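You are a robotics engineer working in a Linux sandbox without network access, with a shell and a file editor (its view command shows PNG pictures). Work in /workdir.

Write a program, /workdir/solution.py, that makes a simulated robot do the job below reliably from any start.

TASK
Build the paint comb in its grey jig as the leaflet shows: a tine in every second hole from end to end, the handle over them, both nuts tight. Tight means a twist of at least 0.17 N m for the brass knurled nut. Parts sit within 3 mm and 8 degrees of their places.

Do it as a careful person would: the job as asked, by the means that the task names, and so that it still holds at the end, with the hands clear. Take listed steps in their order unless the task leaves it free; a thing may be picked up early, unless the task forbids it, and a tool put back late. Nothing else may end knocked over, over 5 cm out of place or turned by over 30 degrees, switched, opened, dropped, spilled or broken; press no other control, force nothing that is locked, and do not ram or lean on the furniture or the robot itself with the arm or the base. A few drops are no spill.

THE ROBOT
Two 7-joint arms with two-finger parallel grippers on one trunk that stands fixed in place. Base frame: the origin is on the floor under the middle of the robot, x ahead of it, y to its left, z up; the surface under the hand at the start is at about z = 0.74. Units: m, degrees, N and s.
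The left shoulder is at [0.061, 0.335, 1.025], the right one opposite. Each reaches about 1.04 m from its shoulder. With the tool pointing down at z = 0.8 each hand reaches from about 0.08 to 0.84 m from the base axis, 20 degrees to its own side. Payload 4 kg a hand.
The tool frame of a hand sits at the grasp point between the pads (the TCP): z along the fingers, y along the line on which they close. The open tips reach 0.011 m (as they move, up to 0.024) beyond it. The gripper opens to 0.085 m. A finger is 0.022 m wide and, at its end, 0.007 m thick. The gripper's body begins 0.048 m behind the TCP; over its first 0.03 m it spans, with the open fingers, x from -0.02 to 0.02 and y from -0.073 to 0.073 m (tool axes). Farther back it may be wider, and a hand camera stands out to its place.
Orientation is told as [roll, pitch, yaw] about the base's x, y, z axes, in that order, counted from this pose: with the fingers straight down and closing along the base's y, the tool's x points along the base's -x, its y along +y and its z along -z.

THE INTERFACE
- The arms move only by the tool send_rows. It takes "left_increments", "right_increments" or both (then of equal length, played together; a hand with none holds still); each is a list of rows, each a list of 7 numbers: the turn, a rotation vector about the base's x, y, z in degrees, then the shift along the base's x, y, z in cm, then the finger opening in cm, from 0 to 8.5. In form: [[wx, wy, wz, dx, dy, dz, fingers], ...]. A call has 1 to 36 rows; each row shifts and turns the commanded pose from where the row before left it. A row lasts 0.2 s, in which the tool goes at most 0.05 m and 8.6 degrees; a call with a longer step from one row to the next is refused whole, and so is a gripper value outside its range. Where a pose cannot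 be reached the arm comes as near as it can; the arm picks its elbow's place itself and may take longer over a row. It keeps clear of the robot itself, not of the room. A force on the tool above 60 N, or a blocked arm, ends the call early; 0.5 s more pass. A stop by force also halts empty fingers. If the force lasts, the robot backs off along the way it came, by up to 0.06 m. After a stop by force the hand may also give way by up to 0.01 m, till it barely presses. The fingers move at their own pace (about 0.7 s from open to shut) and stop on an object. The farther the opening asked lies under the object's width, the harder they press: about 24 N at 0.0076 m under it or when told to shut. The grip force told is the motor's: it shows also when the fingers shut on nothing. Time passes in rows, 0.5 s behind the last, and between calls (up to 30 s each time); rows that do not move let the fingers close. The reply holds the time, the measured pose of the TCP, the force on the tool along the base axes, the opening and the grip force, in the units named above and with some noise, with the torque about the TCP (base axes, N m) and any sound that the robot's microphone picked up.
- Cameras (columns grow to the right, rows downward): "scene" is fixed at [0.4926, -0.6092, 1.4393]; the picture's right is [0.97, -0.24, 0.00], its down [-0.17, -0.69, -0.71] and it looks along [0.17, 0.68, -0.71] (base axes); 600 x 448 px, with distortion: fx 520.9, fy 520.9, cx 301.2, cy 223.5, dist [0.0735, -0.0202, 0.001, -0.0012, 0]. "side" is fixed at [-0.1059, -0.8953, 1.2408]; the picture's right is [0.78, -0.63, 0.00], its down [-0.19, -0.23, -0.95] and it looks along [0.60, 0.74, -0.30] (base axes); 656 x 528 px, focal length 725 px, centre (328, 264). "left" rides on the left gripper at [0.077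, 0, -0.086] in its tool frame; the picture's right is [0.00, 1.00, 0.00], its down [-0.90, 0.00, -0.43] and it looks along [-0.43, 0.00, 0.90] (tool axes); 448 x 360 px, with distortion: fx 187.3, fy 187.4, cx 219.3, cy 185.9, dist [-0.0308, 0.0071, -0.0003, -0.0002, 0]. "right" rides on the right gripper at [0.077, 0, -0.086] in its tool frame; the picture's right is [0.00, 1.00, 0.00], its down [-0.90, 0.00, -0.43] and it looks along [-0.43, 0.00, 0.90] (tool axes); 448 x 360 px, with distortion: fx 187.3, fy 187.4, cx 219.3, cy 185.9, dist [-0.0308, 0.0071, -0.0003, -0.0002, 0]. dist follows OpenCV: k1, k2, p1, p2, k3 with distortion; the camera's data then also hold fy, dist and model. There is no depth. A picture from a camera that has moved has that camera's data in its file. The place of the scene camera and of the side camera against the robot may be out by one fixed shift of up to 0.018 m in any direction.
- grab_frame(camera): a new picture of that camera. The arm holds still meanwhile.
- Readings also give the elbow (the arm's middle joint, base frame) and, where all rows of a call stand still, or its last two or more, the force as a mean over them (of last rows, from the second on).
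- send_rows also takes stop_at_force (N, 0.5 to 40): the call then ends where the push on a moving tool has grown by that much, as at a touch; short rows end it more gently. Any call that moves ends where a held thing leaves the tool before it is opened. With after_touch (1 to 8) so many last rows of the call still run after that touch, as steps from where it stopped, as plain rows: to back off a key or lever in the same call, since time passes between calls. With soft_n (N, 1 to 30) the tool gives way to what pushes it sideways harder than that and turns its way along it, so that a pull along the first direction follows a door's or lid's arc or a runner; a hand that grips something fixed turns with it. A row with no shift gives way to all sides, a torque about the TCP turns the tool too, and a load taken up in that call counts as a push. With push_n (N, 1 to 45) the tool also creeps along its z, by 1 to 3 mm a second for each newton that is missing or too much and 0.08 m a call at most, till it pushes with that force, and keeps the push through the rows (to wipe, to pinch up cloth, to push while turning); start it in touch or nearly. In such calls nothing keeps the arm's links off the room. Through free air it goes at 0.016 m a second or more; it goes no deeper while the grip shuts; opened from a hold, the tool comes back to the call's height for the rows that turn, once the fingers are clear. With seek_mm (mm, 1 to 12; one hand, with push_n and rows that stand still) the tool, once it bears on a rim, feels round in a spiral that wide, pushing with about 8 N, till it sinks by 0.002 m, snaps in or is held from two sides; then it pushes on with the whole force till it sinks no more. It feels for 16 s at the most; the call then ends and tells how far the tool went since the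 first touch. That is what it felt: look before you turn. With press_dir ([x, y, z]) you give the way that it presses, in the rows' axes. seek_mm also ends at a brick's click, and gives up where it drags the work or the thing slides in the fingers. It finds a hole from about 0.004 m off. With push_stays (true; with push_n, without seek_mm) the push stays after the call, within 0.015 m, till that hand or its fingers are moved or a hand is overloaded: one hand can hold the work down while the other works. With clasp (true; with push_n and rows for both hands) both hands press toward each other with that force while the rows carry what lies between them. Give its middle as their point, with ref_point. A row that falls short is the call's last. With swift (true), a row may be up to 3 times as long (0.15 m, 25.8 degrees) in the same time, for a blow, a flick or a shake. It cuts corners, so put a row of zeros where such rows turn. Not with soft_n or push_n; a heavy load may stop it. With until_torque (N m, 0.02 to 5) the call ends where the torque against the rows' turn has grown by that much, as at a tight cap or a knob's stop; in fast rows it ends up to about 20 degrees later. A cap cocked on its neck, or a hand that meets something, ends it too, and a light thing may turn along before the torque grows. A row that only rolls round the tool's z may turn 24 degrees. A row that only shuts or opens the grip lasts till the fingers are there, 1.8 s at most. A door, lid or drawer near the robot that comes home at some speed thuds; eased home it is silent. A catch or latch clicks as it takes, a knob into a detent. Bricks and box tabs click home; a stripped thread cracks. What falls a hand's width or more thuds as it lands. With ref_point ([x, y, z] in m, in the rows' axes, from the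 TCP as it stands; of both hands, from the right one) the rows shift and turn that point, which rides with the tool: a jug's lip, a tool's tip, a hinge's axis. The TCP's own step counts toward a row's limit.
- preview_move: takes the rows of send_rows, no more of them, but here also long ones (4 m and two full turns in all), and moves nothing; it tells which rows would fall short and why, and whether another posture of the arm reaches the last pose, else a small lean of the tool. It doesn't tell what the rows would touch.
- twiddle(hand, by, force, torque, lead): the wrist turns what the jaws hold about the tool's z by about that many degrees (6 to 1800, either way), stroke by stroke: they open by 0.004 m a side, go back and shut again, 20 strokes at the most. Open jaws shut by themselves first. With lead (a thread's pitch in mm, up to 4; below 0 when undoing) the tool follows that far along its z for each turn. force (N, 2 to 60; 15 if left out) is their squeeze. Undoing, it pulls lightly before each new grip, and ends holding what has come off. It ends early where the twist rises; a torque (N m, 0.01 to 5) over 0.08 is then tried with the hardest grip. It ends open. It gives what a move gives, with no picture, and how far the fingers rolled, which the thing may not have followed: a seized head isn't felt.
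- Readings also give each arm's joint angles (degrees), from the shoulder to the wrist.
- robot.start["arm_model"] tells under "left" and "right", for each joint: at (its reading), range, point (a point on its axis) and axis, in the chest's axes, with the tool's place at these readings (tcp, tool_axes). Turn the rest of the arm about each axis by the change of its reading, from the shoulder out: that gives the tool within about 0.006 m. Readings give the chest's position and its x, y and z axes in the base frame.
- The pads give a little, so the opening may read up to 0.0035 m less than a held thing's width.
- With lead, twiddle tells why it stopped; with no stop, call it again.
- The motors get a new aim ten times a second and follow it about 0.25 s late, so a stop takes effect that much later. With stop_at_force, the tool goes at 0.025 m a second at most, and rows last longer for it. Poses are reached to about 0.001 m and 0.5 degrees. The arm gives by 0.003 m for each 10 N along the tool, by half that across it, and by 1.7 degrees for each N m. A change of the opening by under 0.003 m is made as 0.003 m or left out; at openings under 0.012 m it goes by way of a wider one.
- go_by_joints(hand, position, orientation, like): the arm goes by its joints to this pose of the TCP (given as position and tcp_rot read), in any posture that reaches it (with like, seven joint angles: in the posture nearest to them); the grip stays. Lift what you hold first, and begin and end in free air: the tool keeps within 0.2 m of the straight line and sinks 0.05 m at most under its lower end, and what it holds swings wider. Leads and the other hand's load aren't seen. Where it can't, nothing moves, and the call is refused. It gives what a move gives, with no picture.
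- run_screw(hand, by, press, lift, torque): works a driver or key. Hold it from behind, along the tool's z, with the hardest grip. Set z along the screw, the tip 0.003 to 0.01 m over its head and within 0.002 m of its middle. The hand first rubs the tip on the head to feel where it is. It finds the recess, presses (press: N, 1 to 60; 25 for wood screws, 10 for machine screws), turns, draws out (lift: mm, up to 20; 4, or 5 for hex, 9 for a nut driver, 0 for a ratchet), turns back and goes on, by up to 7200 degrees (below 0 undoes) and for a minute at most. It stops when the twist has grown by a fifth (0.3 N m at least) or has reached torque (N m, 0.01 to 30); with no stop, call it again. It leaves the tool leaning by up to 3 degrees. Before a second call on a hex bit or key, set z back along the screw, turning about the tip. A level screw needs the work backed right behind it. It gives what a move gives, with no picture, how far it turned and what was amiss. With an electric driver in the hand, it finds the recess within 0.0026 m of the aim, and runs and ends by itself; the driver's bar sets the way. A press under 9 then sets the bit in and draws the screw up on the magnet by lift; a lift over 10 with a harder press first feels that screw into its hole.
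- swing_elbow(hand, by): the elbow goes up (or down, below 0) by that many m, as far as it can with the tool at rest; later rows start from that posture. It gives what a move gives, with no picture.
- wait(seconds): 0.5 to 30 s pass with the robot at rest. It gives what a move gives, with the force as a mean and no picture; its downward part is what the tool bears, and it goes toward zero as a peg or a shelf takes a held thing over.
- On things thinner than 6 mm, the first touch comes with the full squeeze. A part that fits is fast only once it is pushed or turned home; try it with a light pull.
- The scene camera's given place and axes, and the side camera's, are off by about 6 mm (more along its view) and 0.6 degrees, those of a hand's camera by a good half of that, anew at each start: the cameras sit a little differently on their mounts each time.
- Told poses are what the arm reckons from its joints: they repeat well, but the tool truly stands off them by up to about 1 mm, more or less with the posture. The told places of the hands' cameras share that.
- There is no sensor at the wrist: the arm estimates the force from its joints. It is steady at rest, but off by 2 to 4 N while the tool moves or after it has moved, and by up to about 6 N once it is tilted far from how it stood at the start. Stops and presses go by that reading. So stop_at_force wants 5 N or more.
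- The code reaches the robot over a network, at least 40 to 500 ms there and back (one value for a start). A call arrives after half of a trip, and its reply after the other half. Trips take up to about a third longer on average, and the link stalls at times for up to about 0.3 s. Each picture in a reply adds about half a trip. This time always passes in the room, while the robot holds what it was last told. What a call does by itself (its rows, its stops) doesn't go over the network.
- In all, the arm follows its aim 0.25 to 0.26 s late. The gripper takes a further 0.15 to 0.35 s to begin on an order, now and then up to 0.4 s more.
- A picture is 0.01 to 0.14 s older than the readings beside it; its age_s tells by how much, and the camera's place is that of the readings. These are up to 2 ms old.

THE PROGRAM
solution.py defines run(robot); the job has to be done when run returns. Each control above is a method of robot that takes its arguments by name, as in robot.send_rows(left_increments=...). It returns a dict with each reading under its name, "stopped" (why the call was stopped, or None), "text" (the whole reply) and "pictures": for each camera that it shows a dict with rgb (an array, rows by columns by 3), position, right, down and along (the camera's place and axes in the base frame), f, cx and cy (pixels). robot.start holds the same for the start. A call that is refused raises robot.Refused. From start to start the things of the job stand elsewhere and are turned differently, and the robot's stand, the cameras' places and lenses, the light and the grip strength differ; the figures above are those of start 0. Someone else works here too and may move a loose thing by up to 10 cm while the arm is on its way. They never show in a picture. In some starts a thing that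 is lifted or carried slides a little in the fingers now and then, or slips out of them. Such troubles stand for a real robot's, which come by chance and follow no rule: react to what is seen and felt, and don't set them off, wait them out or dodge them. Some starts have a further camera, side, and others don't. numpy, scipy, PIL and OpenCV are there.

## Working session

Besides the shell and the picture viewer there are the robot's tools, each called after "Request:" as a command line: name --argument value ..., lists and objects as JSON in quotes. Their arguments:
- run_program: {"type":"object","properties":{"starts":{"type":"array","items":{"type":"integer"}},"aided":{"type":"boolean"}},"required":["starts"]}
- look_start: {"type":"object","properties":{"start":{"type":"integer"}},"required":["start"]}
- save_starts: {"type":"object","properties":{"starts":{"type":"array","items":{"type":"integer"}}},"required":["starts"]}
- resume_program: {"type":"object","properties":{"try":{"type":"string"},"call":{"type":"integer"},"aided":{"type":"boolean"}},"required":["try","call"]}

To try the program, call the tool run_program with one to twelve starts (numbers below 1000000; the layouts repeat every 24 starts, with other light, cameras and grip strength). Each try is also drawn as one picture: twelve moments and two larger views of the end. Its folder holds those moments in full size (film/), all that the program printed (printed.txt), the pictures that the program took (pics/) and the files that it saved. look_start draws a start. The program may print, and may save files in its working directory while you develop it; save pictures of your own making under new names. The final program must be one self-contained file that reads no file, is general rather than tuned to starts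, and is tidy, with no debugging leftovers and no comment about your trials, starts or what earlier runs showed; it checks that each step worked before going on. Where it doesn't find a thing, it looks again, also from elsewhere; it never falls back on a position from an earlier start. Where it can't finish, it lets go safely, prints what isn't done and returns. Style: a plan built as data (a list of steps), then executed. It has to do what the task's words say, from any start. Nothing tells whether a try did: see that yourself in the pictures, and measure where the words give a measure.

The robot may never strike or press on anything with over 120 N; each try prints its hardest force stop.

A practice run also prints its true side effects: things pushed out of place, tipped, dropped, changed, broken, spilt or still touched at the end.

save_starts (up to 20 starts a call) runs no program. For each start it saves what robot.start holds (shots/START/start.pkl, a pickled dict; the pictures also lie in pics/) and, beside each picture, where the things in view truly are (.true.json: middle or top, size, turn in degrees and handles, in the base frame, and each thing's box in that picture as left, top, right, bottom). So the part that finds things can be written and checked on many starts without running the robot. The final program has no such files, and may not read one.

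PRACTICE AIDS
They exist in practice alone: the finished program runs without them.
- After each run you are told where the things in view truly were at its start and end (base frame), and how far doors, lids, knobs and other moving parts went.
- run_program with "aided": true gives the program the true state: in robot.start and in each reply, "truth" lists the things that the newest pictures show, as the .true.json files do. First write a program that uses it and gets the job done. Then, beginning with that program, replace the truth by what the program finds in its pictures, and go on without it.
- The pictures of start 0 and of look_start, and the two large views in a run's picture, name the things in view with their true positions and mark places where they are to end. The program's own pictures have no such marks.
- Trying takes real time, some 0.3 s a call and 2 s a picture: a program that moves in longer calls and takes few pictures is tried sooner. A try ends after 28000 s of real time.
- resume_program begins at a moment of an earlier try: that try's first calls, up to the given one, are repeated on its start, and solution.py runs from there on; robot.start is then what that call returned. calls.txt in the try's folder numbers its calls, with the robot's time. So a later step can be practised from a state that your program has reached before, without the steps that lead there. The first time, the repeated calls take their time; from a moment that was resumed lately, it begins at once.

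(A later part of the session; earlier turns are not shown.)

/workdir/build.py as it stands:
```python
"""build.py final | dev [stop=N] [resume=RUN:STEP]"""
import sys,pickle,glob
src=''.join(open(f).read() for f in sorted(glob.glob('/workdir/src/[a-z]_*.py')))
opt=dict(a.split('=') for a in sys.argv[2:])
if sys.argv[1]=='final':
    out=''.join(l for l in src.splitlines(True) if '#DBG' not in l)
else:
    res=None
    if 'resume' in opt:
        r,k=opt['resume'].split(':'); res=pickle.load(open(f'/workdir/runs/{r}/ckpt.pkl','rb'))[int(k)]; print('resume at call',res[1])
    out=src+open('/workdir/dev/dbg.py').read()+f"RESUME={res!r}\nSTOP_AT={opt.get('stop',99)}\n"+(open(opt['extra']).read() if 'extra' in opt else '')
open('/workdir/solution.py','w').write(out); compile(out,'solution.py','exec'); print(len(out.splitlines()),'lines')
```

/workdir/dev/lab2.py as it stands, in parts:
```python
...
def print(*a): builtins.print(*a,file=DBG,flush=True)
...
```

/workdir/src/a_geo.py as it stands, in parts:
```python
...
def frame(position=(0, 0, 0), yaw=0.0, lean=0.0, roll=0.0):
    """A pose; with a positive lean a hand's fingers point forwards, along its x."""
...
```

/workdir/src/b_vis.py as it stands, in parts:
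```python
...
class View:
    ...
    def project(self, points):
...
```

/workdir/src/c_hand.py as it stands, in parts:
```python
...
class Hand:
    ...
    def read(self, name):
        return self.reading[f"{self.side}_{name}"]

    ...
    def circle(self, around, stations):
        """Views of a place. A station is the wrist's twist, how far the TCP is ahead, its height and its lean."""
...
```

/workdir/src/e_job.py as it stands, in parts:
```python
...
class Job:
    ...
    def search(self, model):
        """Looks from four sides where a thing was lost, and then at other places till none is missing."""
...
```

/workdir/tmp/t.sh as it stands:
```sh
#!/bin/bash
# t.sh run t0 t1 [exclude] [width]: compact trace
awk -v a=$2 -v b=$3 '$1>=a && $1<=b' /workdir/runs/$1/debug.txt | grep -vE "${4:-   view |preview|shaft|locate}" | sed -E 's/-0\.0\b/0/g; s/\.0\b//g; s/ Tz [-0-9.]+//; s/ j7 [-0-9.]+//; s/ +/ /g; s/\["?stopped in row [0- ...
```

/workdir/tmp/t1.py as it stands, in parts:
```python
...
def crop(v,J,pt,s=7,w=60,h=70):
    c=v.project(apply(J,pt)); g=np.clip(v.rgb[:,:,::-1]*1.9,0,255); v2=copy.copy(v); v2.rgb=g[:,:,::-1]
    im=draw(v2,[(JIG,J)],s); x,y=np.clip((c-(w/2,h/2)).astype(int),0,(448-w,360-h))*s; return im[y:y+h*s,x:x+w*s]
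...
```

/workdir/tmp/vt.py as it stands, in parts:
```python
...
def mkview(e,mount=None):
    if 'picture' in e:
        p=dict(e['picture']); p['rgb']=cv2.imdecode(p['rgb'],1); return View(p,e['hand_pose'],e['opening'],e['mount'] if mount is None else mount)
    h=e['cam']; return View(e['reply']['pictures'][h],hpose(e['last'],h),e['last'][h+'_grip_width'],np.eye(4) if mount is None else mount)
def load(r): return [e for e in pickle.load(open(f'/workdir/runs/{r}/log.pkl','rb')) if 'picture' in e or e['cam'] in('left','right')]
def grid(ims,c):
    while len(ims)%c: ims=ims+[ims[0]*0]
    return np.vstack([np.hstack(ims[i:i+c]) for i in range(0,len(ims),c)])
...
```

```bash
cd /workdir; bash tmp/t.sh 049_start14 470 590 "shaft|locate|preview" 170 | grep -v "^ [0-9.]* #[0-9]* [lr] 13 " | head -90; tail -5 runs/049_start14/debug.txt | cut -c1-250; cat runs/049_start14/printed.txt | tail -8; cat tmp/sv.py
```

```text
 470.6 #261 view 78
 470.6 #261 stock tine [(401.1 157.7 746.3|-84 84.5 0)] 
 470.6 #261 TRUE tine err [ 1. 0. -1.] tilt 84 84 w (-10.4 -277.1 -45.2|6.2 84.5 0)
 470.6 #270 plan tine (401.1 157.7 746.3|-84 84.5 0) 67 (left, (399.3 174.4 767.4|96 -50 0), (0, 0, 0.0055))
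 477.9 #271 l 18 (390.6 253.6 833.2|95.9 -50 0.3) e[-0.4 0.6 0.2 -0.1 0 0.3] F [0 -2 0] w 0.0273 0 
 477.9 #272 view 79
 477.9 #272 sighted tine (401.6 157.2 746.3|96 -84.5 0) 1 off (-0.4 -0.5 -0.5|0 0 0)
 479.7 #273 l 4 (396.1 201.4 790.4|96 -49.9 0) e[-0.9 0.4 0.4 0 0.1 0] F [0 -1 -1] w 0.0273 0.1 
 481 #274 l 3 (397.3 201.5 790.8|96 -49.8 0) e[0.3 0.5 0.8 0 0.2 0] F [0 -1 0] w 0.0273 0.1 
 483.5 #275 l 9 (400.4 174.9 766.8|96 -49.8 0) e[0.4 0.9 -0.2 0 0.2 0] F [-0 -1 -0] w 0.0273 0 6 
 483.5 #276 view 80
 483.5 #276 sighted tine (401.2 157.4 746.3|96 -84.5 0) 1 off (0.1 0.4 0.2|0 0 0)
 485.1 #277 l 3 (399.5 174.6 766.9|96 -49.8 0) e[0.5 0.6 -0.1 0 0.2 0] F [-0 -2 -0] w 0.0273 0.1 
 486.6 #278 l 1 (399.6 174.7 766.9|96 -49.8 0) e[0.6 0.7 -0.1 0 0.2 0] F [-0 -2 -0] w 0.0127 29.5 
 488.1 #279 l 3 (399 174.3 802.3|96.1 -49.9 0) e[0 0.3 0.3 0.1 0.1 0] F [0 -3 -0] w 0.0127 29.8 
 495.3 #280 l 30 (677.8 100.2 889.7|-89.7 34.3 -0.3) e[0.8 0.2 0.7 0.3 -0.2 -0.3] F [1 -1 -0] w 0.0124 29.2 
 495.3 #281 view 81
 495.3 #281 held tine (0 0 -1.8|0 0 0) 0.7 abs (3.5 0 -28.1|0 -34.7 0)
 495.3 #281 work (677.5 151.7 792|-90.2 0 0) 0.76 1 (-0.1 0 0|0 0 0)
 497 #282 l 3 (677.8 101.9 882.7|-89.7 34.3 -0.3) e[0.8 0.9 0.7 0.3 -0.2 -0.3] F [2 -1 0] w 0.0124 29.4 
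 498.3 #283 l 3 (676.6 100.5 882.9|-89.7 34.3 -0.3) e[-0.4 -0.5 0.9 0.3 -0.2 -0.3] F [2 -2 -0] w 0.0124 29.4 
 498.3 #283 aim tine 0 off (-0.1 -0.6 43.5|0.4 -0.4 -0.2)
 500.6 #284 l 8 (676.3 100.6 870|-89.7 34.3 -0.3) e[-0.7 -0.4 0 0.3 -0.2 -0.3] F [1.5, -2, 1.3] w 0.0124 29.2 6 
 502.9 #285 l 8 (676.7 100.4 838.7|-89.7 34.4 -0.3) e[-0.3 -0.6 -0.3 0.3 -0.1 -0.3] F [1 -0 1] w 0.0124 29.6 8 
 502.9 #285 sunk tine -0.6
 503.8 #286 l 1 (676.5 100.3 840.4|-89.7 34.3 -0.3) e[-0.5 0.3 0.4 -0.2 -0.2 0.2] F [2 -1 0] w 0.0124 29.4 
 505.1 #287 l 1 (676.5 100.3 840.4|-89.7 34.3 -0.3) e[-0.5 0.3 0.4 -0.2 -0.2 0.2] F [2 -1 0] w 0.0205 0 
 506.2 #288 l 2 (676.5 101 870.3|-89.7 34.3 -0.2) e[-0.5 1 0.3 -0.2 -0.2 0.3] F [1 -2 0] w 0.0205 0.2 
 507.5 #289 l 3 (676.7 82.4 900.6|-90.2 34.4 0.6) e[-0.3 0.4 0.6 -0.7 -0.1 0.6] F [-0 -0 1] w 0.0205 0.1 
 507.5 #290 view 82
 511.6 #291 l 15 (627 152 950.4|179.8 0 0.2) e[-1 0 0.4 -0.2 0 0.2] F [1 0 -0] w 0.0205 0 
 511.6 #292 view 83
 511.6 #292 work (677.4 230.1 792|-90.2 0 0) 0.35 0.4 (-3.2 -6.2 0|1.8 0 0)
 511.6 #292 work (677.1 151.5 792|-90.2 0 0) 0.95 1 (0.3 -0.4 0|1.8 0 0)
 511.6 #292 work (676.8 86.1 792|-90.3 0 0) 0.37 0.29 (-9.4 -1.1 0|1.7 0 0)
 511.6 #292 work (677.1 151.5 792|-90.2 0 0) 0.95 1 (0.2 -0.4 0|0 0 0)
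 511.6 #292 work (677.1 151.5 792|-90.2 0 0) 0.95 1 (0 0 0|0 0 0)
 511.6 #292 work (676.8 86 792|-90.3 0 0) 0.37 0.29 (-0.2 -0.1 0|-0.1 0 0)
 514.2 #293 l 5 (676.2 80.9 900.1|179.8 0 0.2) e[-0.8 -0.1 0.1 -0.2 0 0.2] F [1 -0 0] w 0.0205 0.1 
 514.2 #294 view 84
 514.2 #294 work (677.3 151.5 792|-90.1 0 0) 1 0.99 (-0.1 0.2 0|0.1 0 0)
 514.2 #294 sits tine (0.3 0.1 0|0 0 0) 1
 514.2 #294 STEP 9 set the handle over the tines
 514.2 #294 TRUE handle err [-0. 1. -1.] tilt 3 3 w (-424.2 -61.3 -25|-53.1 2.5 -0.1)
 514.2 #294 plan handle (616.2 575.3 745|-143.2 2.5 -0.1) 4.3 (left, (617.3 576.1 792.6|-143.2 0 -0.1), (0, 0, 0.0316))
 518.9 #295 l 18 (616.5 576.5 869.8|-143.3 0 0.3) e[-0.5 0.5 -0.2 -0.3 0 0.3] F [1 0 -1] w 0.0325 0 
 518.9 #296 view 85
 518.9 #296 sighted handle (615.3 574.9 745.1|-143.3 2.5 -0.1) 1 off (0.9 -0.2 0.2|-0.1 0 0)
 520.7 #297 l 4 (615.2 576.5 828|-143.8 -0.1 0.3) e[-0.8 0.5 0 -0.3 -0.1 0.3] F [0 -0 1] w 0.0325 0.1 
 522 #298 l 3 (616.8 576.4 828|-143.8 -0.1 0.3) e[0.8 0.4 0 -0.3 -0.1 0.3] F [2 -0 0] w 0.0325 0.1 
 523.3 #299 l 3 (615.5 576.7 828.3|-143.8 -0.1 0.3) e[-0.5 0.7 0.3 -0.3 -0.1 0.3] F [0 -0 -0] w 0.0325 0.1 
 525.8 #300 l 9 (615.7 576.4 792.4|-143.8 -0.1 0.3) e[-0.3 0.4 -0.6 -0.3 -0.1 0.3] F [2 -1 0] w 0.0325 0 6 
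 525.8 #301 view 86
 525.8 #301 sighted handle (615.3 574.6 745.4|-143.2 2.5 -0.1) 1 off (0.2 0.2 0.3|0.1 0 0)
 527.4 #302 l 3 (615.3 575 793.2|-143.3 -0.1 0.3) e[-0.7 0 0.2 -0.3 -0.1 0.3] F [1 -0 1] w 0.0325 0 
 528.7 #303 l 1 (615.3 575 793.2|-143.3 -0.1 0.3) e[-0.7 0 0.2 -0.3 -0.1 0.3] F [1 -0 1] w 0.018 32.7 
 530 #304 l 3 (615.1 575.4 828.2|-143.3 -0.1 0.3) e[-0.9 0.4 0.2 -0.3 -0.1 0.3] F [1.1, -1, -1.2] w 0.018 32.9 
 534.6 #305 l 20 (636.6 154.2 917|89.7 -2.6 0.4) e[-0.4 0.2 0 -0.3 -0.1 0.4] F [0 -0 0] w 0.018 32.7 
 534.6 #306 view 87
 534.6 #306 held handle (1.2 0.3 -0.2|-0.1 -0.4 0) 0.99 abs (1.5 0.3 -47.9|-0.1 2.2 0)
 534.6 #306 work (677.1 151.4 792|-90.4 0 0) 0.94 0.87 (0.1 -0.2 0|-0.3 0 0)
 536.5 #307 l 4 (676.6 152.5 894.7|89.2 -1.9 0.3) e[-0.4 0.5 -0.3 -0.3 0.1 0.3] F [1 -0 -0] w 0.018 32.3 
 536.5 #308 view 88
 536.5 #308 held handle (0.1 0.2 0.5|-0.1 -0.1 0) 1 abs (1.6 0.5 -47.4|-0.1 2.1 0)
 538.2 #309 l 3 (677.9 152.4 892.6|89.2 -1.9 0.3) e[-0.1 0.4 -0.4 -0.3 0.1 0.3] F [0 0 0] w 0.0332 0 
 538.2 #309 DROP handle row 0 (677.2 152.4 845.2|89.1 0.2 0.3)
 538.2 #309 SETBACK set the handle over the tines the handle slipped out of the fingers 
 541.3 #310 l 12 (610.1 117 889.8|28.5 0 -0.3) e[-0.9 0 -0.2 0 0 -0.3] F [2 -0 0] w 0.0853 0 
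 541.3 #311 view 89
 544.9 #313 view 90
 548.5 #315 view 91
 552.1 #317 view 92
 552.1 #317 stock handle [(675.5 150.9 828.9|88.9 -5.7 -0.2)] 
 552.1 #317 TRUE handle err [-0. 0. -1.] tilt 6 6 w (-1.7 -1.6 58.9|179.3 -5.7 -0.2)
 552.1 #317 plan handle (675.5 150.9 828.9|88.9 -5.7 -0.2) 8.1 (left, (675.5 155.6 877.3|88.9 -5 -0.2), (0, 0, 0.0316))
 559.6 #318 l 28 (674.8 158.6 921.6|89.1 -4.9 -0.3) e[-0.2 -0.4 -0.4 0.1 0.1 -0.3] F [0.9, 0.72, 0] w 0.0319 0.1 
 559.6 #319 view 93
 559.6 #319 sighted handle (675.7 151.3 828.8|88.8 -5.7 -0.2) 1 off (0.4 -0.2 -0.1|-0.2 0 0)
 561.2 #320 l 3 (676.1 158.6 911.6|89.1 -4.9 -0.2) e[0.1 -0.4 -0.4 0.1 0.1 -0.2] F [2 -0 0] w 0.0319 0.1 
 563.7 #321 l 9 (675.5 155.7 875.9|89.1 -4.9 -0.2) e[-0.5 -0.3 -1.1 0.1 0.1 -0.2] F [2 -0 1] w 0.0319 0.1 6 
 563.7 #322 view 94
 563.7 #322 sighted handle (675.5 151.6 828.9|88.7 -5.7 -0.2) 0.97 off (0.3 0.2 0.2|0 0 0)
 565.5 #323 l 1 (675.6 155.4 876.7|89 -4.9 -0.3) e[-0.4 -0.6 -0.3 0 0.1 -0.3] F [2, -0.43, 1.01] w 0.018 29.1 
 566.8 #324 l 3 (675.7 156 911.8|89.1 -4.9 -0.2) e[-0.3 0 -0.2 0.1 0.1 -0.2] F [0 -1 -1] w 0.018 28.3 
 568.4 #325 l 4 (636.6 150.9 916.9|89.5 1.1 -0.3) e[-0.4 -0.1 -0.1 0 0.1 -0.3] F [2 0 -0] w 0.018 29.3 
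 568.4 #326 view 95
 568.4 #326 held handle (-0.7 0.2 0.4|-0.4 -0.5 0) 1 abs (-0.4 0.2 -47.5|-0.4 -1.4 0)
 568.4 #326 work (677.3 150 792|-90.4 0 0) 0.96 0.91 (1.4 0.2 0|0 0 0)
 570.3 #327 l 4 (676.5 149 894.3|90 1.5 -0.3) e[-0.5 0 -0.7 0 0 -0.3] F [1 0 -0] w 0.018 28.8 
 570.3 #328 view 96
 693.8 #397    view 117
 699.6 #398    r 24 (621.0 78.5 889.7|-102.9 0.1 -0.2) e[-1.0 0.5 -0.3 -0.4 0.1 -0.2] F [-1.12, 1.31, 2.12] Tz -0.03 w 0.0853 0.1 j7 38.8   
 699.6 #399    view 118
 699.6 #399 sits nut (0.8 0.4 0.8|-0.0 0.0 0.0) 0.83
 704.6 #400    r 19 (409.6 -479.7 1020.2|-162.3 0.1 0.0) e[-0.4 0.3 0.2 -0.3 0.1 0.0] F [-1.09, 1.1, -0.05] Tz 0.07 w 0.0853 0.0 j7 42.7   
lay the bar in the jig: the bar was laid down for a better grip
put a tine into hole 5: the tine slipped out of the fingers
put a tine into hole 9: the tine slipped out of the fingers
put a tine into hole 9: the tine slipped out of the fingers
set the handle over the tines: the handle slipped out of the fingers
set the handle over the tines: the handle slipped out of the fingers
set the second nut on its stud: the nut slipped out of the fingers
The comb is built.
# sv.py cols scale run:views ...   (views: a,b,c or a-b)
exec(open('/workdir/tmp/vt.py').read())
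ims=[]
for a in sys.argv[3:]:
    r,vs=a.split(':'); L=load(r); idx=[]
    for p in vs.split(','):
        idx+=list(range(int(p.split('-')[0]),int(p.split('-')[1])+1)) if '-' in p[1:] else [int(p)]
    for i in idx:
        if i<len(L): e=L[i]; ims.append(draw(mkview(e),[it for it in e['items'] if float(it[2][:4])>.3],float(sys.argv[2]),label=f"{r[-7:]} v{i} t{e['t']:.0f}"))
cv2.imwrite('/workdir/tmp/a.png',grid(ims,int(sys.argv[1])))
```

```bash
cd /workdir; python tmp/sv.py 3 1 049_start14:78,84,87,88,92,94,95,96,98; cat tmp/vt.py | head -40; ls runs/049_start14/film
```

```text
import sys,glob,pickle,time
exec(''.join(open(f).read() for f in sorted(glob.glob('/workdir/src/[a-z]_*.py'))))
def trace(*a): pass
def brief(T): return '(%.1f %.1f %.1f|%.1f %.1f %.1f)'%(*(T[:3,3]*1e3),*angles(T))
def remember_view(*a): return []
MODELS={m.name:m for m in list(globals().values()) if isinstance(m,Model)}
np.set_printoptions(precision=2,suppress=True,linewidth=190)
def hpose(st,h): r=st[h+'_tcp_rot']; return frame(st[h+'_position'],r[2],-r[1],r[0])
def mkview(e,mount=None):
    if 'picture' in e:
        p=dict(e['picture']); p['rgb']=cv2.imdecode(p['rgb'],1); return View(p,e['hand_pose'],e['opening'],e['mount'] if mount is None else mount)
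    h=e['cam']; return View(e['reply']['pictures'][h],hpose(e['last'],h),e['last'][h+'_grip_width'],np.eye(4) if mount is None else mount)
def load(r): return [e for e in pickle.load(open(f'/workdir/runs/{r}/log.pkl','rb')) if 'picture' in e or e['cam'] in('left','right')]
def grid(ims,c):
    while len(ims)%c: ims=ims+[ims[0]*0]
    return np.vstack([np.hstack(ims[i:i+c]) for i in range(0,len(ims),c)])
def draw(v,items=(),s=1,mask=False,label=''):
    im=cv2.resize(np.clip(v.rgb[:,:,::-1],0,255).astype(np.uint8),None,fx=s,fy=s,interpolation=cv2.INTER_CUBIC).copy()
    if mask:
        o=cv2.resize(v.open,None,fx=s,fy=s,interpolation=cv2.INTER_NEAREST); im[cv2.morphologyEx(o,cv2.MORPH_GRADIENT,np.ones((2,2)))>0]=(255,0,255)
    for m,T,*t in items:
        m=MODELS.get(m,m); P,_=outline(v,m,T)
        for q in (v.project(apply(T,np.vstack([P,np.reshape(m.holes,(-1,3))])))+.5)*s-.5: cv2.circle(im,tuple(np.round(q).astype(int).tolist()),0,(0,0,255),-1)
        if t: cv2.putText(im,t[0],tuple((v.project(T[:3,3])*s+6).astype(int).tolist()),0,.4,(255,0,0),1)
    cv2.putText(im,label,(4,16),0,.55,(0,0,255),1)
    return im
def truths(e,n): return [t for t in e['reply'].get('truth',[]) if t['name'].endswith(n)]
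00_0s.png
01_25s.png
02_66s.png
03_95s.png
04_119s.png
05_170s.png
06_211s.png
07_301s.png
08_377s.png
09_467s.png
10_648s.png
11_705s.png
```

View /workdir/tmp/a.png

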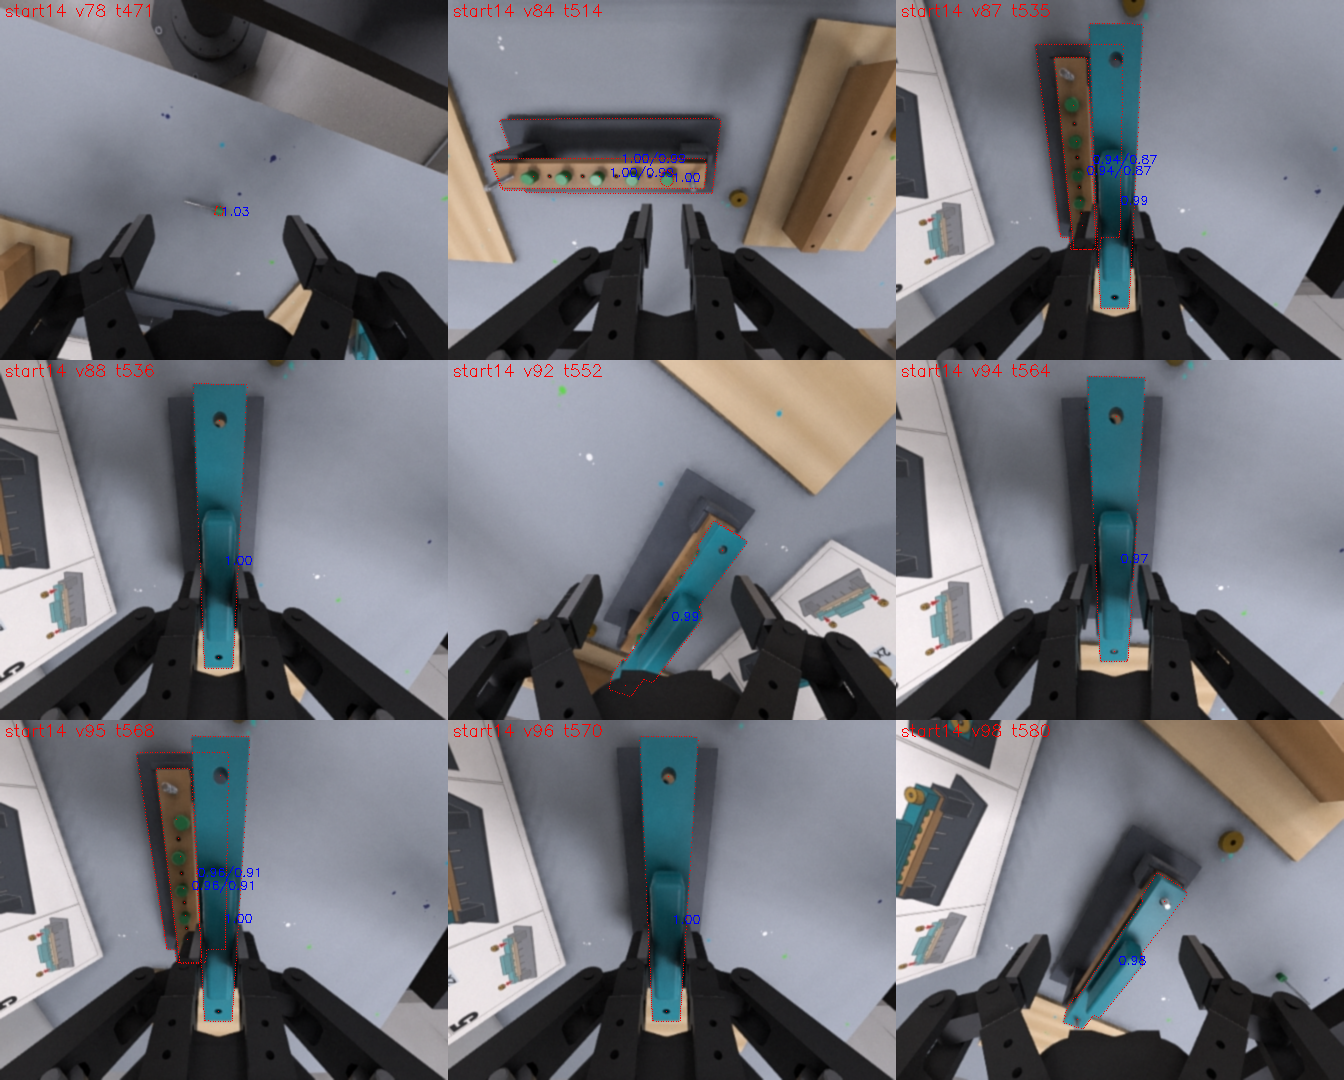

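```bash
cd /workdir; bash tmp/t.sh 049_start15 738 790 "shaft|locate|preview" 170 | cut -c1-170
```

```text
 738.5 #375 r 13 (585.3 61.9 891.5|-12.5 0.1 0) e[-0.7 0.9 1.5 0 0.1 0] F [1 -0 0] w 0.0853 0 
 738.5 #376 view 115
 738.5 #376 stock nut [(636.9 34.9 749|0 0 0)] 
 738.5 #376 TRUE nut err [-0. -0. -2.] tilt 180 0 w (114.1 -40.2 -37.5|90.2 0 0)
 738.5 #376 plan nut (636.9 34.9 749|0 0 0) 7.9 (left, (636.9 34.9 775.4|-165 0 0), (0, 0, 0.0055))
 744.3 #377 r 18 (409.4 -480 1021.2|-82.3 -0.1 -0.1) e[-0.6 0 1.2 0.2 -0.1 -0.1] F [0 -1 1] w 0.0853 0.1 
 748.4 #378 l 17 (637.3 34.7 869.8|-164.4 0.2 -0.2) e[0.3 -0.3 -0.2 0.6 0.2 -0.2] F [0 0 -1] w 0.038 0 
 748.4 #379 view 116
 748.4 #379 sighted nut (635.4 33.6 749|-165 0 0) 1 off (1.7 0.9 0|0 0 0)
 750.4 #380 l 4 (635.5 33.5 809.8|-164.4 0.2 -0.1) e[0.5 -0.5 -0.2 0.6 0.2 -0.1] F [0 -1 -0] w 0.038 0.1 
 753 #381 l 9 (635.4 34 774.5|-164.4 0.2 -0.2) e[0.4 0 -0.5 0.6 0.2 -0.2] F [1, 1.7, 4.1] w 0.038 0.1 6 
 753 #382 view 117
 753 #382 sighted nut (635.4 33.6 749|-165 0 0) 0 off (0 0 0|0 0 0)
 754.8 #383 l 1 (635.6 33.8 774.9|-164.9 0.2 -0.1) e[0.6 -0.2 -0.1 0.1 0.2 -0.1] F [1 1 4] w 0.0248 30.6 
 756.1 #384 l 3 (635.9 33.7 810.3|-164.9 0.2 -0.1) e[0.9 -0.3 0.3 0.1 0.2 -0.1] F [2 -1 -0] w 0.0248 30.7 
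 759.3 #385 l 12 (658.1 65.6 878.9|150.5 -0.1 -0.1) e[0.1 -0.4 -0.1 0.5 -0.1 -0.1] F [0 -0 -0] w 0.0248 31.4 
 759.3 #386 view 118
 759.3 #386 held nut (0 0.1 1.1|0 0 0) 1 abs (0.1 0.1 -24.8|0 -0.2 0)
 759.3 #386 work (677.5 148.7 792|-90.3 0 0) 0.9 0.84 (0.2 0.1 0|-0.1 0 0)
 759.3 #386 stud (677.2 55.2 827|-90.3 0 0) 0.87 (-0.5 0.2 0|0 0 0)
 761.2 #387 l 3 (676.8 54.4 871.6|150 -0.1 -0.1) e[-0.2 -0.6 -0.4 0.5 -0.1 -0.1] F [2 1 0] w 0.0248 31.3 
 761.2 #387 aim nut 0 off (0 0.9 10.2|0.3 -0.3 -0.1)
 763.5 #388 l 8 (677.4 54.2 863.1|150.1 -0.1 -0.1) e[0.4 -0.8 2.1 0.6 -0.1 -0.1] F [0 0 4] w 0.0248 30.9 6 
 763.5 #388 sunk nut 1.7
 764.5 #389 l 1 (677.5 54.2 863.1|150.1 -0.1 -0.1) e[0.5 0.2 -0.9 0.1 -0.1 -0.1] F [1, -0.1, 3.9] w 0.0248 30.8 
 765.9 #390 l 1 (677.1 54.3 861.3|150.1 -0.1 -0.1) e[0.1 0.3 -2.7 0.1 -0.1 -0.1] F [1 -0 2] w 0.0328 0 
 767 #391 l 2 (677.3 54.7 891.8|150.1 -0.1 -0.1) e[0.3 0.7 -2.2 0.1 -0.1 -0.1] F [2.5, 0, 1] w 0.0328 0.1 
 768.4 #392 l 3 (676.9 55.6 897.6|150.1 -0.1 -0.1) e[-0.1 0.6 -2.4 0.1 -0.1 -0.1] F [0 -0 -0] w 0.0328 0 
 768.4 #393 view 119
 768.4 #393 work (677.6 148.2 792|-90.2 0 0) 0.85 0.91 (1 -0.1 0|0.1 0 0)
 771.2 #394 l 8 (672.2 1.6 889.1|110.3 -0.1 -0.1) e[0.2 0.6 -0.9 -0.2 -0.1 -0.1] F [2 0 0] w 0.0853 0.1 
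 771.2 #395 view 120
 777.2 #396 l 24 (650.1 124.5 889.3|-69.6 0.3 0) e[-0.9 0.5 -0.7 -0.1 0.3 0] F [1 -1 1] w 0.0853 0 
 777.2 #397 view 121
 777.2 #397 sits nut (2.3 1.4 0.1|0 0 0) 0.52
 781.4 #398 l 15 (408.9 481.3 1019.7|-37.7 0 -0.2) e[-1.1 1.3 -0.3 -0.2 0 -0.2] F [2 -0 -0] w 0.0853 0 
```

```bash
cd /workdir; cat > tmp/crop.py <<'E'
# crop.py run views x y z half scale
exec(open('/workdir/tmp/vt.py').read())
L=load(sys.argv[1]); P=np.array([float(a) for a in sys.argv[3:6]]); h=int(sys.argv[6]); s=int(sys.argv[7]); ims=[]
for i in map(int,sys.argv[2].split(',')):
    v=mkview(L[i]); c=np.round(v.project(P)).astype(int); im=np.pad(cv2.imdecode(L[i]['picture']['rgb'],1)[:,:,::-1],((h,h),(h,h),(0,0)))
    ims.append(cv2.resize(im[c[1]:c[1]+2*h,c[0]:c[0]+2*h],None,fx=s,fy=s,interpolation=cv2.INTER_CUBIC))
cv2.imwrite('/workdir/tmp/a.png',grid(ims,min(len(ims),4)))
E
python tmp/crop.py 049_start15 118,119,120,121 0.677 0.055 0.838 35 5; python - <<'E'
import pickle
L=pickle.load(open('/workdir/runs/049_start15/log.pkl','rb'))
for i in (118,119,120,121):
    print(i,[(t['centre'],t['tilt']) for t in L[i]['truth'] if 'nut' in t['name'] and 'board' not in t['name']])
E
```

```text
118 [([0.659, 0.065, 0.86], 180), ([0.678, 0.244, 0.838], 0)]
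119 [([0.68, 0.052, 0.84], 130), ([0.678, 0.244, 0.838], 0)]
120 [([0.68, 0.052, 0.84], 130), ([0.678, 0.244, 0.838], 0)]
121 [([0.68, 0.052, 0.84], 130), ([0.678, 0.244, 0.838], 0)]
```

View /workdir/tmp/a.png

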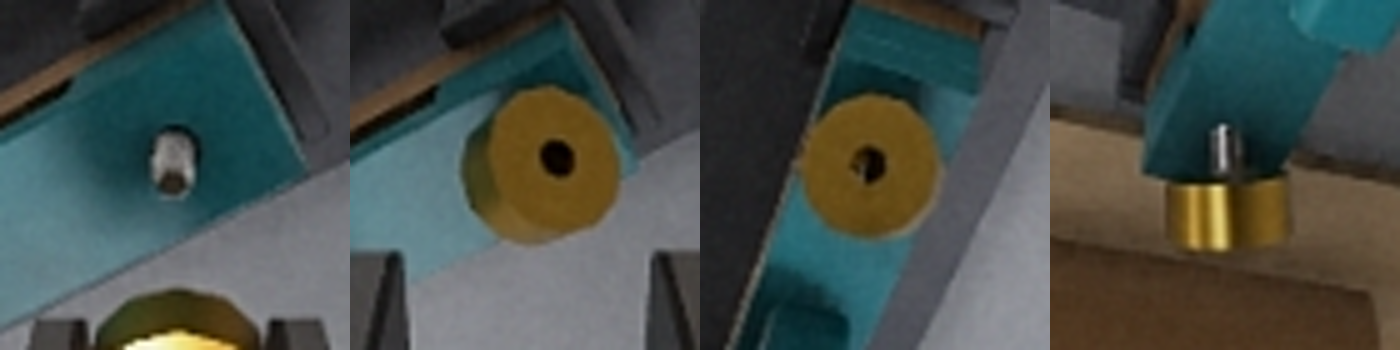

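```bash
cd /workdir; cat > tmp/env.py <<'E'
exec(open('/workdir/tmp/vt.py').read())
import re
rows=[];sc={}
for f in sorted(glob.glob('/workdir/runs/0[34]*/debug.txt')):
    run=f.split('/')[-2]
    for l in open(f):
        m=re.match(r'\s*([\d.]+) #\d+\s+([lr]) (\d+) \(([^|]*)\|([^)]*)\) e\[([^\]]*)\](.*)',l)
        if m:
            p=np.array(m[4].split(),float)/1e3; a=np.array(m[5].split(),float); e=np.array(m[6].split(),float)
            T=frame(p,*a); s=1 if m[2]=='l' else -1
            A=frame(p-e[:3]/1e3,*(a-e[3:]))
            bad=np.linalg.norm(e[:3])>15 and 'stopped' not in m[7] and int(m[3])>0
            rows.append((run,float(m[1]),s,*(p+.3095*T[:3,2]),*(A[:3,3]+.3095*A[:3,2]),bad,*p))
        m=re.search(r'sits (\w+) \((.*)\) ([\d.]+)',l)
        if m: sc.setdefault(m[1],[]).append((float(m[3]),run,m[2]))
for k,v in sc.items():
    print(k,len(v),np.percentile([x[0] for x in v],[1,3,5,10,25,50]))
print(sorted(sc['nut'])[:25])
R=np.array([r[2:] for r in rows],float)
im=np.full((700,1300,3),255,np.uint8)
def px(x,y): return (int(650-y*900),int(690-x*800))
for r in R:
    if not r[7]: cv2.circle(im,px(r[1],r[2]*r[0]),1,(0,150,0),-1)
for r in R:
    if r[7]: cv2.circle(im,px(r[1],r[2]*r[0]),3,(0,0,255),-1); cv2.line(im,px(r[1],r[2]*r[0]),px(r[4],r[5]*r[0]),(255,0,255),1)
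for x in np.arange(0,.9,.1): cv2.putText(im,'%.1f'%x,px(x,.7),0,.4,(0,0,0)); cv2.line(im,px(x,.7),px(x,-.7),(220,220,220))
for y in np.arange(-.7,.71,.1): cv2.putText(im,'%.1f'%y,px(0,y),0,.4,(0,0,0)); cv2.line(im,px(0,y),px(.85,y),(220,220,220))
cv2.imwrite('/workdir/tmp/a.png',im)
seen=set()
for r in rows:
    if r[9] and r[0] not in seen: seen.add(r[0]); print(r[0],r[1],r[2],np.round(r[3:9],2),np.round(r[10:],2))
E
python tmp/env.py | cut -c1-2500
```

```text
tine 218 [0.77 0.79 0.86 0.93 0.93 1.  ]
bar 42 [0.78 0.79 0.81 0.84 0.86 0.88]
handle 43 [0.68 0.7  0.74 0.78 0.85 0.91]
nut 160 [0.61 0.7  0.72 0.74 0.79 0.83]
[(0.42, '032_start503', '-0.2 0.4 -0.8|-0.0 0.0 0.0'), (0.52, '049_start15', '2.3 1.4 0.1|0.0 0.0 0.0'), (0.68, '032_start503', '-1.3 0.7 -0.1|-0.0 0.0 0.0'), (0.68, '045_start724', '-1.3 0.7 0.3|0.0 0.0 0.0'), (0.69, '032_start501', '1.0 0.3 -0.7|-0.0 0.0 0.0'), (0.7, '045_start722', '-0.8 0.5 0.4|0.0 0.0 0.0'), (0.71, '032_start499', '-0.4 -1.1 0.3|0.0 0.0 0.0'), (0.71, '045_start731', '-1.1 -0.4 0.4|0.0 0.0 0.0'), (0.72, '045_start726', '0.5 -0.3 -0.2|-0.0 0.0 0.0'), (0.73, '032_start499', '0.9 -0.5 0.2|-0.0 0.0 0.0'), (0.73, '048_start983', '0.7 1.0 0.6|0.0 0.0 0.0'), (0.74, '032_start487', '-1.4 -1.4 0.1|-0.0 0.0 0.0'), (0.74, '032_start488', '1.1 1.4 0.2|0.0 0.0 0.0'), (0.74, '032_start499', '-0.5 -0.9 0.0|-0.0 0.0 0.0'), (0.74, '048_start965', '1.1 0.7 0.2|-0.0 0.0 0.0'), (0.74, '048_start970', '-0.7 -0.1 -0.2|-0.0 0.0 0.0'), (0.74, '049_start10', '0.9 0.6 0.4|0.0 0.0 0.0'), (0.75, '032_start485', '-2.1 -0.0 -0.2|0.0 0.0 0.0'), (0.75, '032_start499', '-1.0 -0.8 0.5|-0.0 0.0 0.0'), (0.75, '032_start503', '-1.5 0.8 -0.8|-0.0 0.0 0.0'), (0.75, '045_start722', '-0.8 0.5 0.3|-0.0 0.0 0.0'), (0.75, '045_start742', '-1.9 0.4 -0.1|-0.0 0.0 0.0'), (0.75,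 '048_start967', '-0.2 0.6 0.5|0.0 0.0 0.0'), (0.75, '048_start974', '-0.5 1.1 0.8|-0.0 0.0 0.0'), (0.76, '032_start490', '2.0 1.1 0.0|0.0 0.0 0.0')]
045_start733 726.2 -1 [ 0.68  0.02  1.11  0.4  -0.02  1.2 ] [0.46 0.02 0.89]
049_start0 138.2 -1 [ 0.55 -0.2   1.17  0.55 -0.19  1.19] [ 0.58 -0.19  0.86]
049_start10 116.9 1 [0.61 0.07 1.17 0.61 0.07 1.16] [0.61 0.07 0.86]
049_start14 69.0 1 [0.65 0.22 1.17 0.64 0.15 1.17] [0.65 0.22 0.86]
049_start15 156.1 1 [0.62 0.   1.22 0.57 0.21 1.19] [ 0.71 -0.05  0.93]
049_start17 609.8 1 [0.26 0.45 1.06 0.24 0.45 0.96] [0.43 0.26 0.89]
049_start2 266.7 1 [0.69 0.5  1.22 0.64 0.14 1.23] [0.69 0.5  0.91]
049_start21 282.1 -1 [0.12 0.31 1.13 0.1  0.32 1.03] [0.33 0.23 0.92]
049_start4 195.1 1 [0.65 0.13 1.17 0.69 0.13 1.17] [0.65 0.1  0.86]
049_start5 168.8 -1 [ 0.62 -0.12  1.17  0.62 -0.12  1.19] [ 0.68 -0.11  0.86]
049_start7 400.1 -1 [ 0.39 -0.12  1.16  0.73 -0.21  1.11] [0.36 0.08 0.92]
049_start9 356.8 1 [0.66 0.18 1.24 0.68 0.29 1.21] [0.66 0.18 0.93]
```

View /workdir/tmp/a.png

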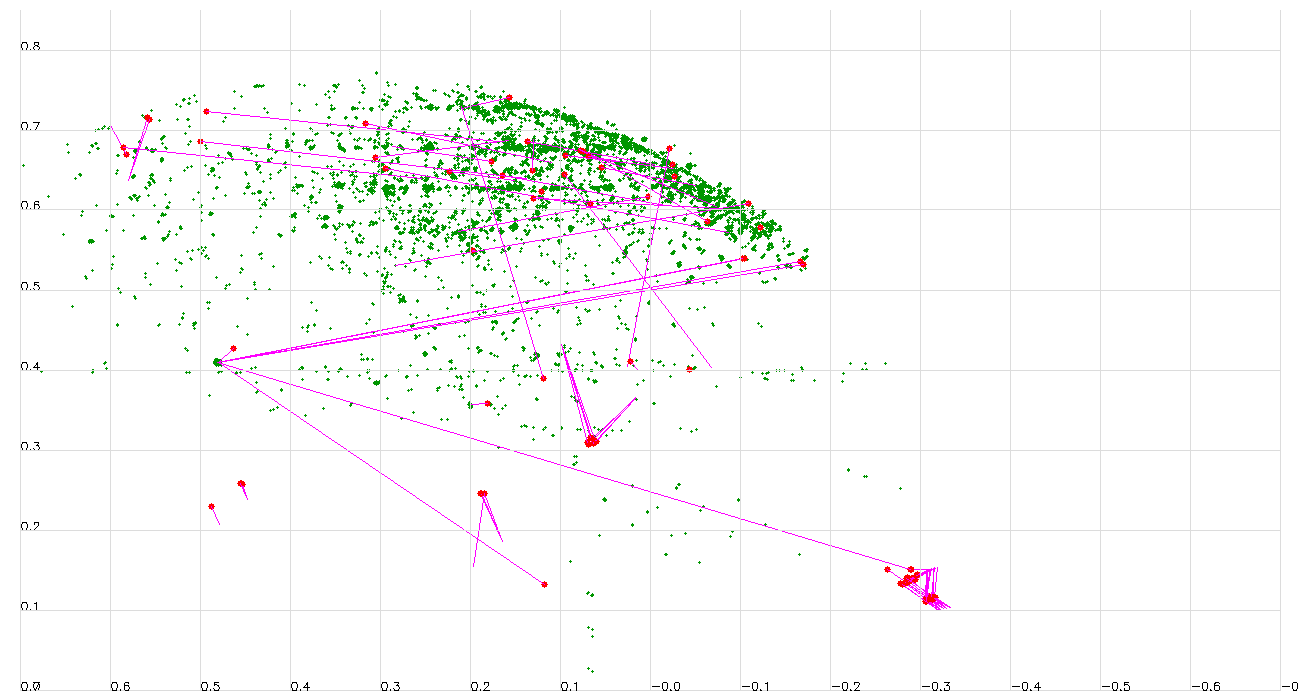

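```bash
cd /workdir; cp -r src tmp/src_ctx_n4; cat tmp/ed.py; cat tmp/p4.py; echo ----; cat tmp/p5.py; echo ----; cat tmp/p1.py
```

```text
def sub(f,a,b):
    f='/workdir/src/'+{'a':'a_geo','b':'b_vis','c':'c_hand','d':'d_plan','e':'e_job'}.get(f,f)+'.py'
    s=open(f).read(); assert s.count(a)==1,(f,a,s.count(a)); open(f,'w').write(s.replace(a,b))
# feasibility of parts lying near the jig: p4.py kind lo hi
exec(open('/workdir/tmp/mock.py').read())
def scene(kind,k):
    rg=np.random.default_rng(k); n=k%24; job=mkjob(n); model={'t':TINE,'n':NUT,'h':HANDLE,'b':BAR}[kind]
    if kind!='b': job.loose[BAR]=[]; job.fitted=[(BAR,shift())]
    h={'t':rg.integers(0,5),'b':0}.get(kind,5); job.fitted+=[(TINE,shift(*BAR.holes[2*i])) for i in range(h)]
    if kind in 'nh': job.loose[TINE]=[]
    if kind=='n': job.loose[HANDLE]=[]; job.fitted+=[(HANDLE,shift(z=BAR_HEIGHT))]
    seat={'t':shift(*BAR.holes[2*min(h,4)]),'n':nut_seat(STUD_PLACES[k%2],THREAD_LENGTH),'h':shift(z=BAR_HEIGHT),'b':shift()}[kind]
    job.loose[model]=[]; P=job.points(); tree=cKDTree(P[P[:,2]>.7505]); 
    plate=cKDTree(apply(job.work,box(np.arange(-.135,.136,.003),np.arange(-.05,.051,.0025),[0]))[:,:2])
    while True:
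        p=rg.uniform(-1,1,2)*((.16,.09) if model.is_round else (.08,.11)); w=apply(job.work,(*p,0))
        if kind=='t': T=frame((w[0],w[1],0),rg.uniform(0,360),LYING_TILT)@shift(*-TINE.middle)
        elif kind=='n': T=frame((w[0],w[1],0))
        else: T=frame((w[0],w[1],0),angles(job.work)[0]+rg.normal()*12,0,rg.choice([0,0,90,-90] if kind=='b' else [0,0,100,-100,80,-80]))@shift(*-model.middle)
        F=apply(T,filling(model)); d=plate.query(F[:,:2])[0]<.002; onp=abs(p[0])<.135 and abs(p[1])<.05
        if not onp and (d.any() if kind!='t' else d[F[:,2]<F[:,2].min()+.008].any()): continue
        T=raised(T,(.75 if onp else TABLE)-lowest(model.placed(T)))
        if tree.query(apply(T,filling(model)))[0].min()>.005 and w[0]<.82: break
    job.loose[model]=[T]; return job,model,T,seat,n
def one(k):
    job,model,T,seat,n=scene(sys.argv[1],k); o=inverse(job.work)@T; c=apply(o,model.middle); w=apply(T,model.middle)
    d,rest=desc(job,model,T,seat)
    return f'{k} L{n} ({w[0]:.2f},{w[1]:.2f}) | w({c[0]*1e3:.0f},{c[1]*1e3:.0f},{c[2]*1e3:.0f}) {np.round(angles(o)).astype(int)} | {d}'
if __name__=='__main__' and len(sys.argv)>3:
    R=Pool(2).map(one,range(int(sys.argv[2]),int(sys.argv[3])))
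    print(sys.argv[1],'NONE',sum('NONE' in r for r in R),'of',len(R))
    if len(sys.argv)>4:
        for r in R:
            if sys.argv[4] in r: print(r)
----
# drags for parts with no grip
import sys; A=sys.argv[:]; sys.argv=sys.argv[:2]
exec(open('/workdir/tmp/p4.py').read())
def two(k):
    job,model,T,seat,n=scene(A[1],k); s=''
    for i in range(4):
        o=inverse(job.work)@T; c=apply(o,model.middle); w=apply(T,model.middle)
        d,_=desc(job,model,T,seat)
        if d!='NONE': return s and s+' OK%d'%i
        s=s or f'{k} L{n} ({w[0]:.2f},{w[1]:.2f}) w({c[0]*1e3:.0f},{c[1]*1e3:.0f},{c[2]*1e3:.0f}) {np.round(angles(o)).astype(int)}'
        job.forget(model,T); t0=time.time()
        try: g=job.plan_drag(model,T)
        except Setback: return s+' STUCK'
        h,pose,way=g; s+=f' | {h.side[0]} {h.twist(pose):.0f}/{angles(pose)[1]:.0f} by w{np.round(job.work[:3,:3].T@way*1e3)[:2].astype(int)} {time.time()-t0:.0f}s'
        T=shift(*way)@T; c=apply(inverse(job.work)@T,model.middle)
        if abs(c[0])>.135 or abs(c[1])>.05: T=raised(T,TABLE-lowest(model.placed(T)))
        job.loose[model]=[T]
    return s+' ENDLESS'
for r in Pool(2).map(two,range(int(A[2]),int(A[3]))):
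    if r: print(r)
----
exec(open('/workdir/tmp/mock.py').read())
def one(n):
    job=mkjob(n); out=[]
    for name,act,*a in PLAN:
        if act is Job.fit_part:
            m,seat=a
            if not job.loose[m]: out.append('-'); continue
            thing=min(job.loose[m],key=lambda p:apart(p,job.work@seat)); d,_=desc(job,m,thing,seat); out.append(m.name[0].upper()+':'+d); job.forget(m,thing); job.fitted.append((m,seat))
    return f'{n} '+' | '.join(out)
for o in Pool(2).map(one,range(24)): print(o)
```

```bash
cd /workdir; cat tmp/mock.py; python build.py dev; python tmp/p1.py > tmp/p1_before.txt; (for k in t n h b; do python tmp/p4.py $k 0 60; done) 2>&1 | tee tmp/p4_before.txt
```

```text
import sys; sys.path.insert(0,'/workdir/tmp')
exec(open('/workdir/tmp/base.py').read())
from truth import layout
class Mock:
    class Refused(Exception): pass
    def __init__(s,n): s.start=pickle.load(open(f'/workdir/shots/{n}/start.pkl','rb')); s.previews=0
    def preview_move(s,**k): s.previews+=1; return {'text':'every row is in reach'}
def mkjob(n):
    o=layout(n); job=Job(Mock(n)); job.use=lambda h:h
    j=o['jig'][0]; job.work=frame((*j['centre'][:2],TABLE+POCKET_FLOOR),j['yaw'])
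    job.work=aligned(job.work,frame(yaw=bearing(job.work[:3,3]-job.hands['left'].shoulder)))
    for k,m in(('bar',BAR),('handle',HANDLE),('tine',TINE),('nut',NUT)): job.loose[m]=[tpose(m,t) for t in o.get(k,[])]
    b=o['bar'][0]
    if b['tilt']==90: job.loose[BAR]=[frame((*b['centre'][:2],b['centre'][2]),b['yaw'],0,90)@shift(z=-.0235)]
    H=np.array([p[:3,3] for p in job.loose[TINE]]); job.loose[RACK]=[frame((*H.mean(0)[:2],BOARD),bearing(np.linalg.svd(H-H.mean(0))[2][0]))]
    job.hand=job.hands['left']; return job
def desc(job,m,thing,seat):
    t0=time.time(); job.robot.previews=0; h=job.plan(m,thing,seat) if not m.is_round or tilt(thing)<1 or m is TINE and on_clear_table(thing) else None; s=seat
    if h is None: h=job.plan(m,thing,None); s=None
    if h is None: return 'NONE',None
    job.hand=h.hand; held=in_hand(m,thing,h.pose); c,e=job.ending(h.hand,m,held,h.grip.width,s,job.points([thing])); E=e@inverse(held)
    f=lambda P:'%d/%d/%d'%(h.hand.twist(P),*np.round(angles(P)[1:]))
    return f"{h.hand.side[0]}{'' if h.grip is m.grips[0] else np.round(h.grip.centre,3)} {f(h.pose)}>{f(E)}"+(f" REST{brief(e)}" if s is None else '')+(f" {time.time()-t0:.1f}s" if time.time()-t0>1.5 else '')+(f" p{job.robot.previews}" if job.robot.previews else ''),(e if s is None else None)
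1860 lines
t NONE 7 of 60
n NONE 7 of 60
h NONE 13 of 60
b NONE 4 of 60
```

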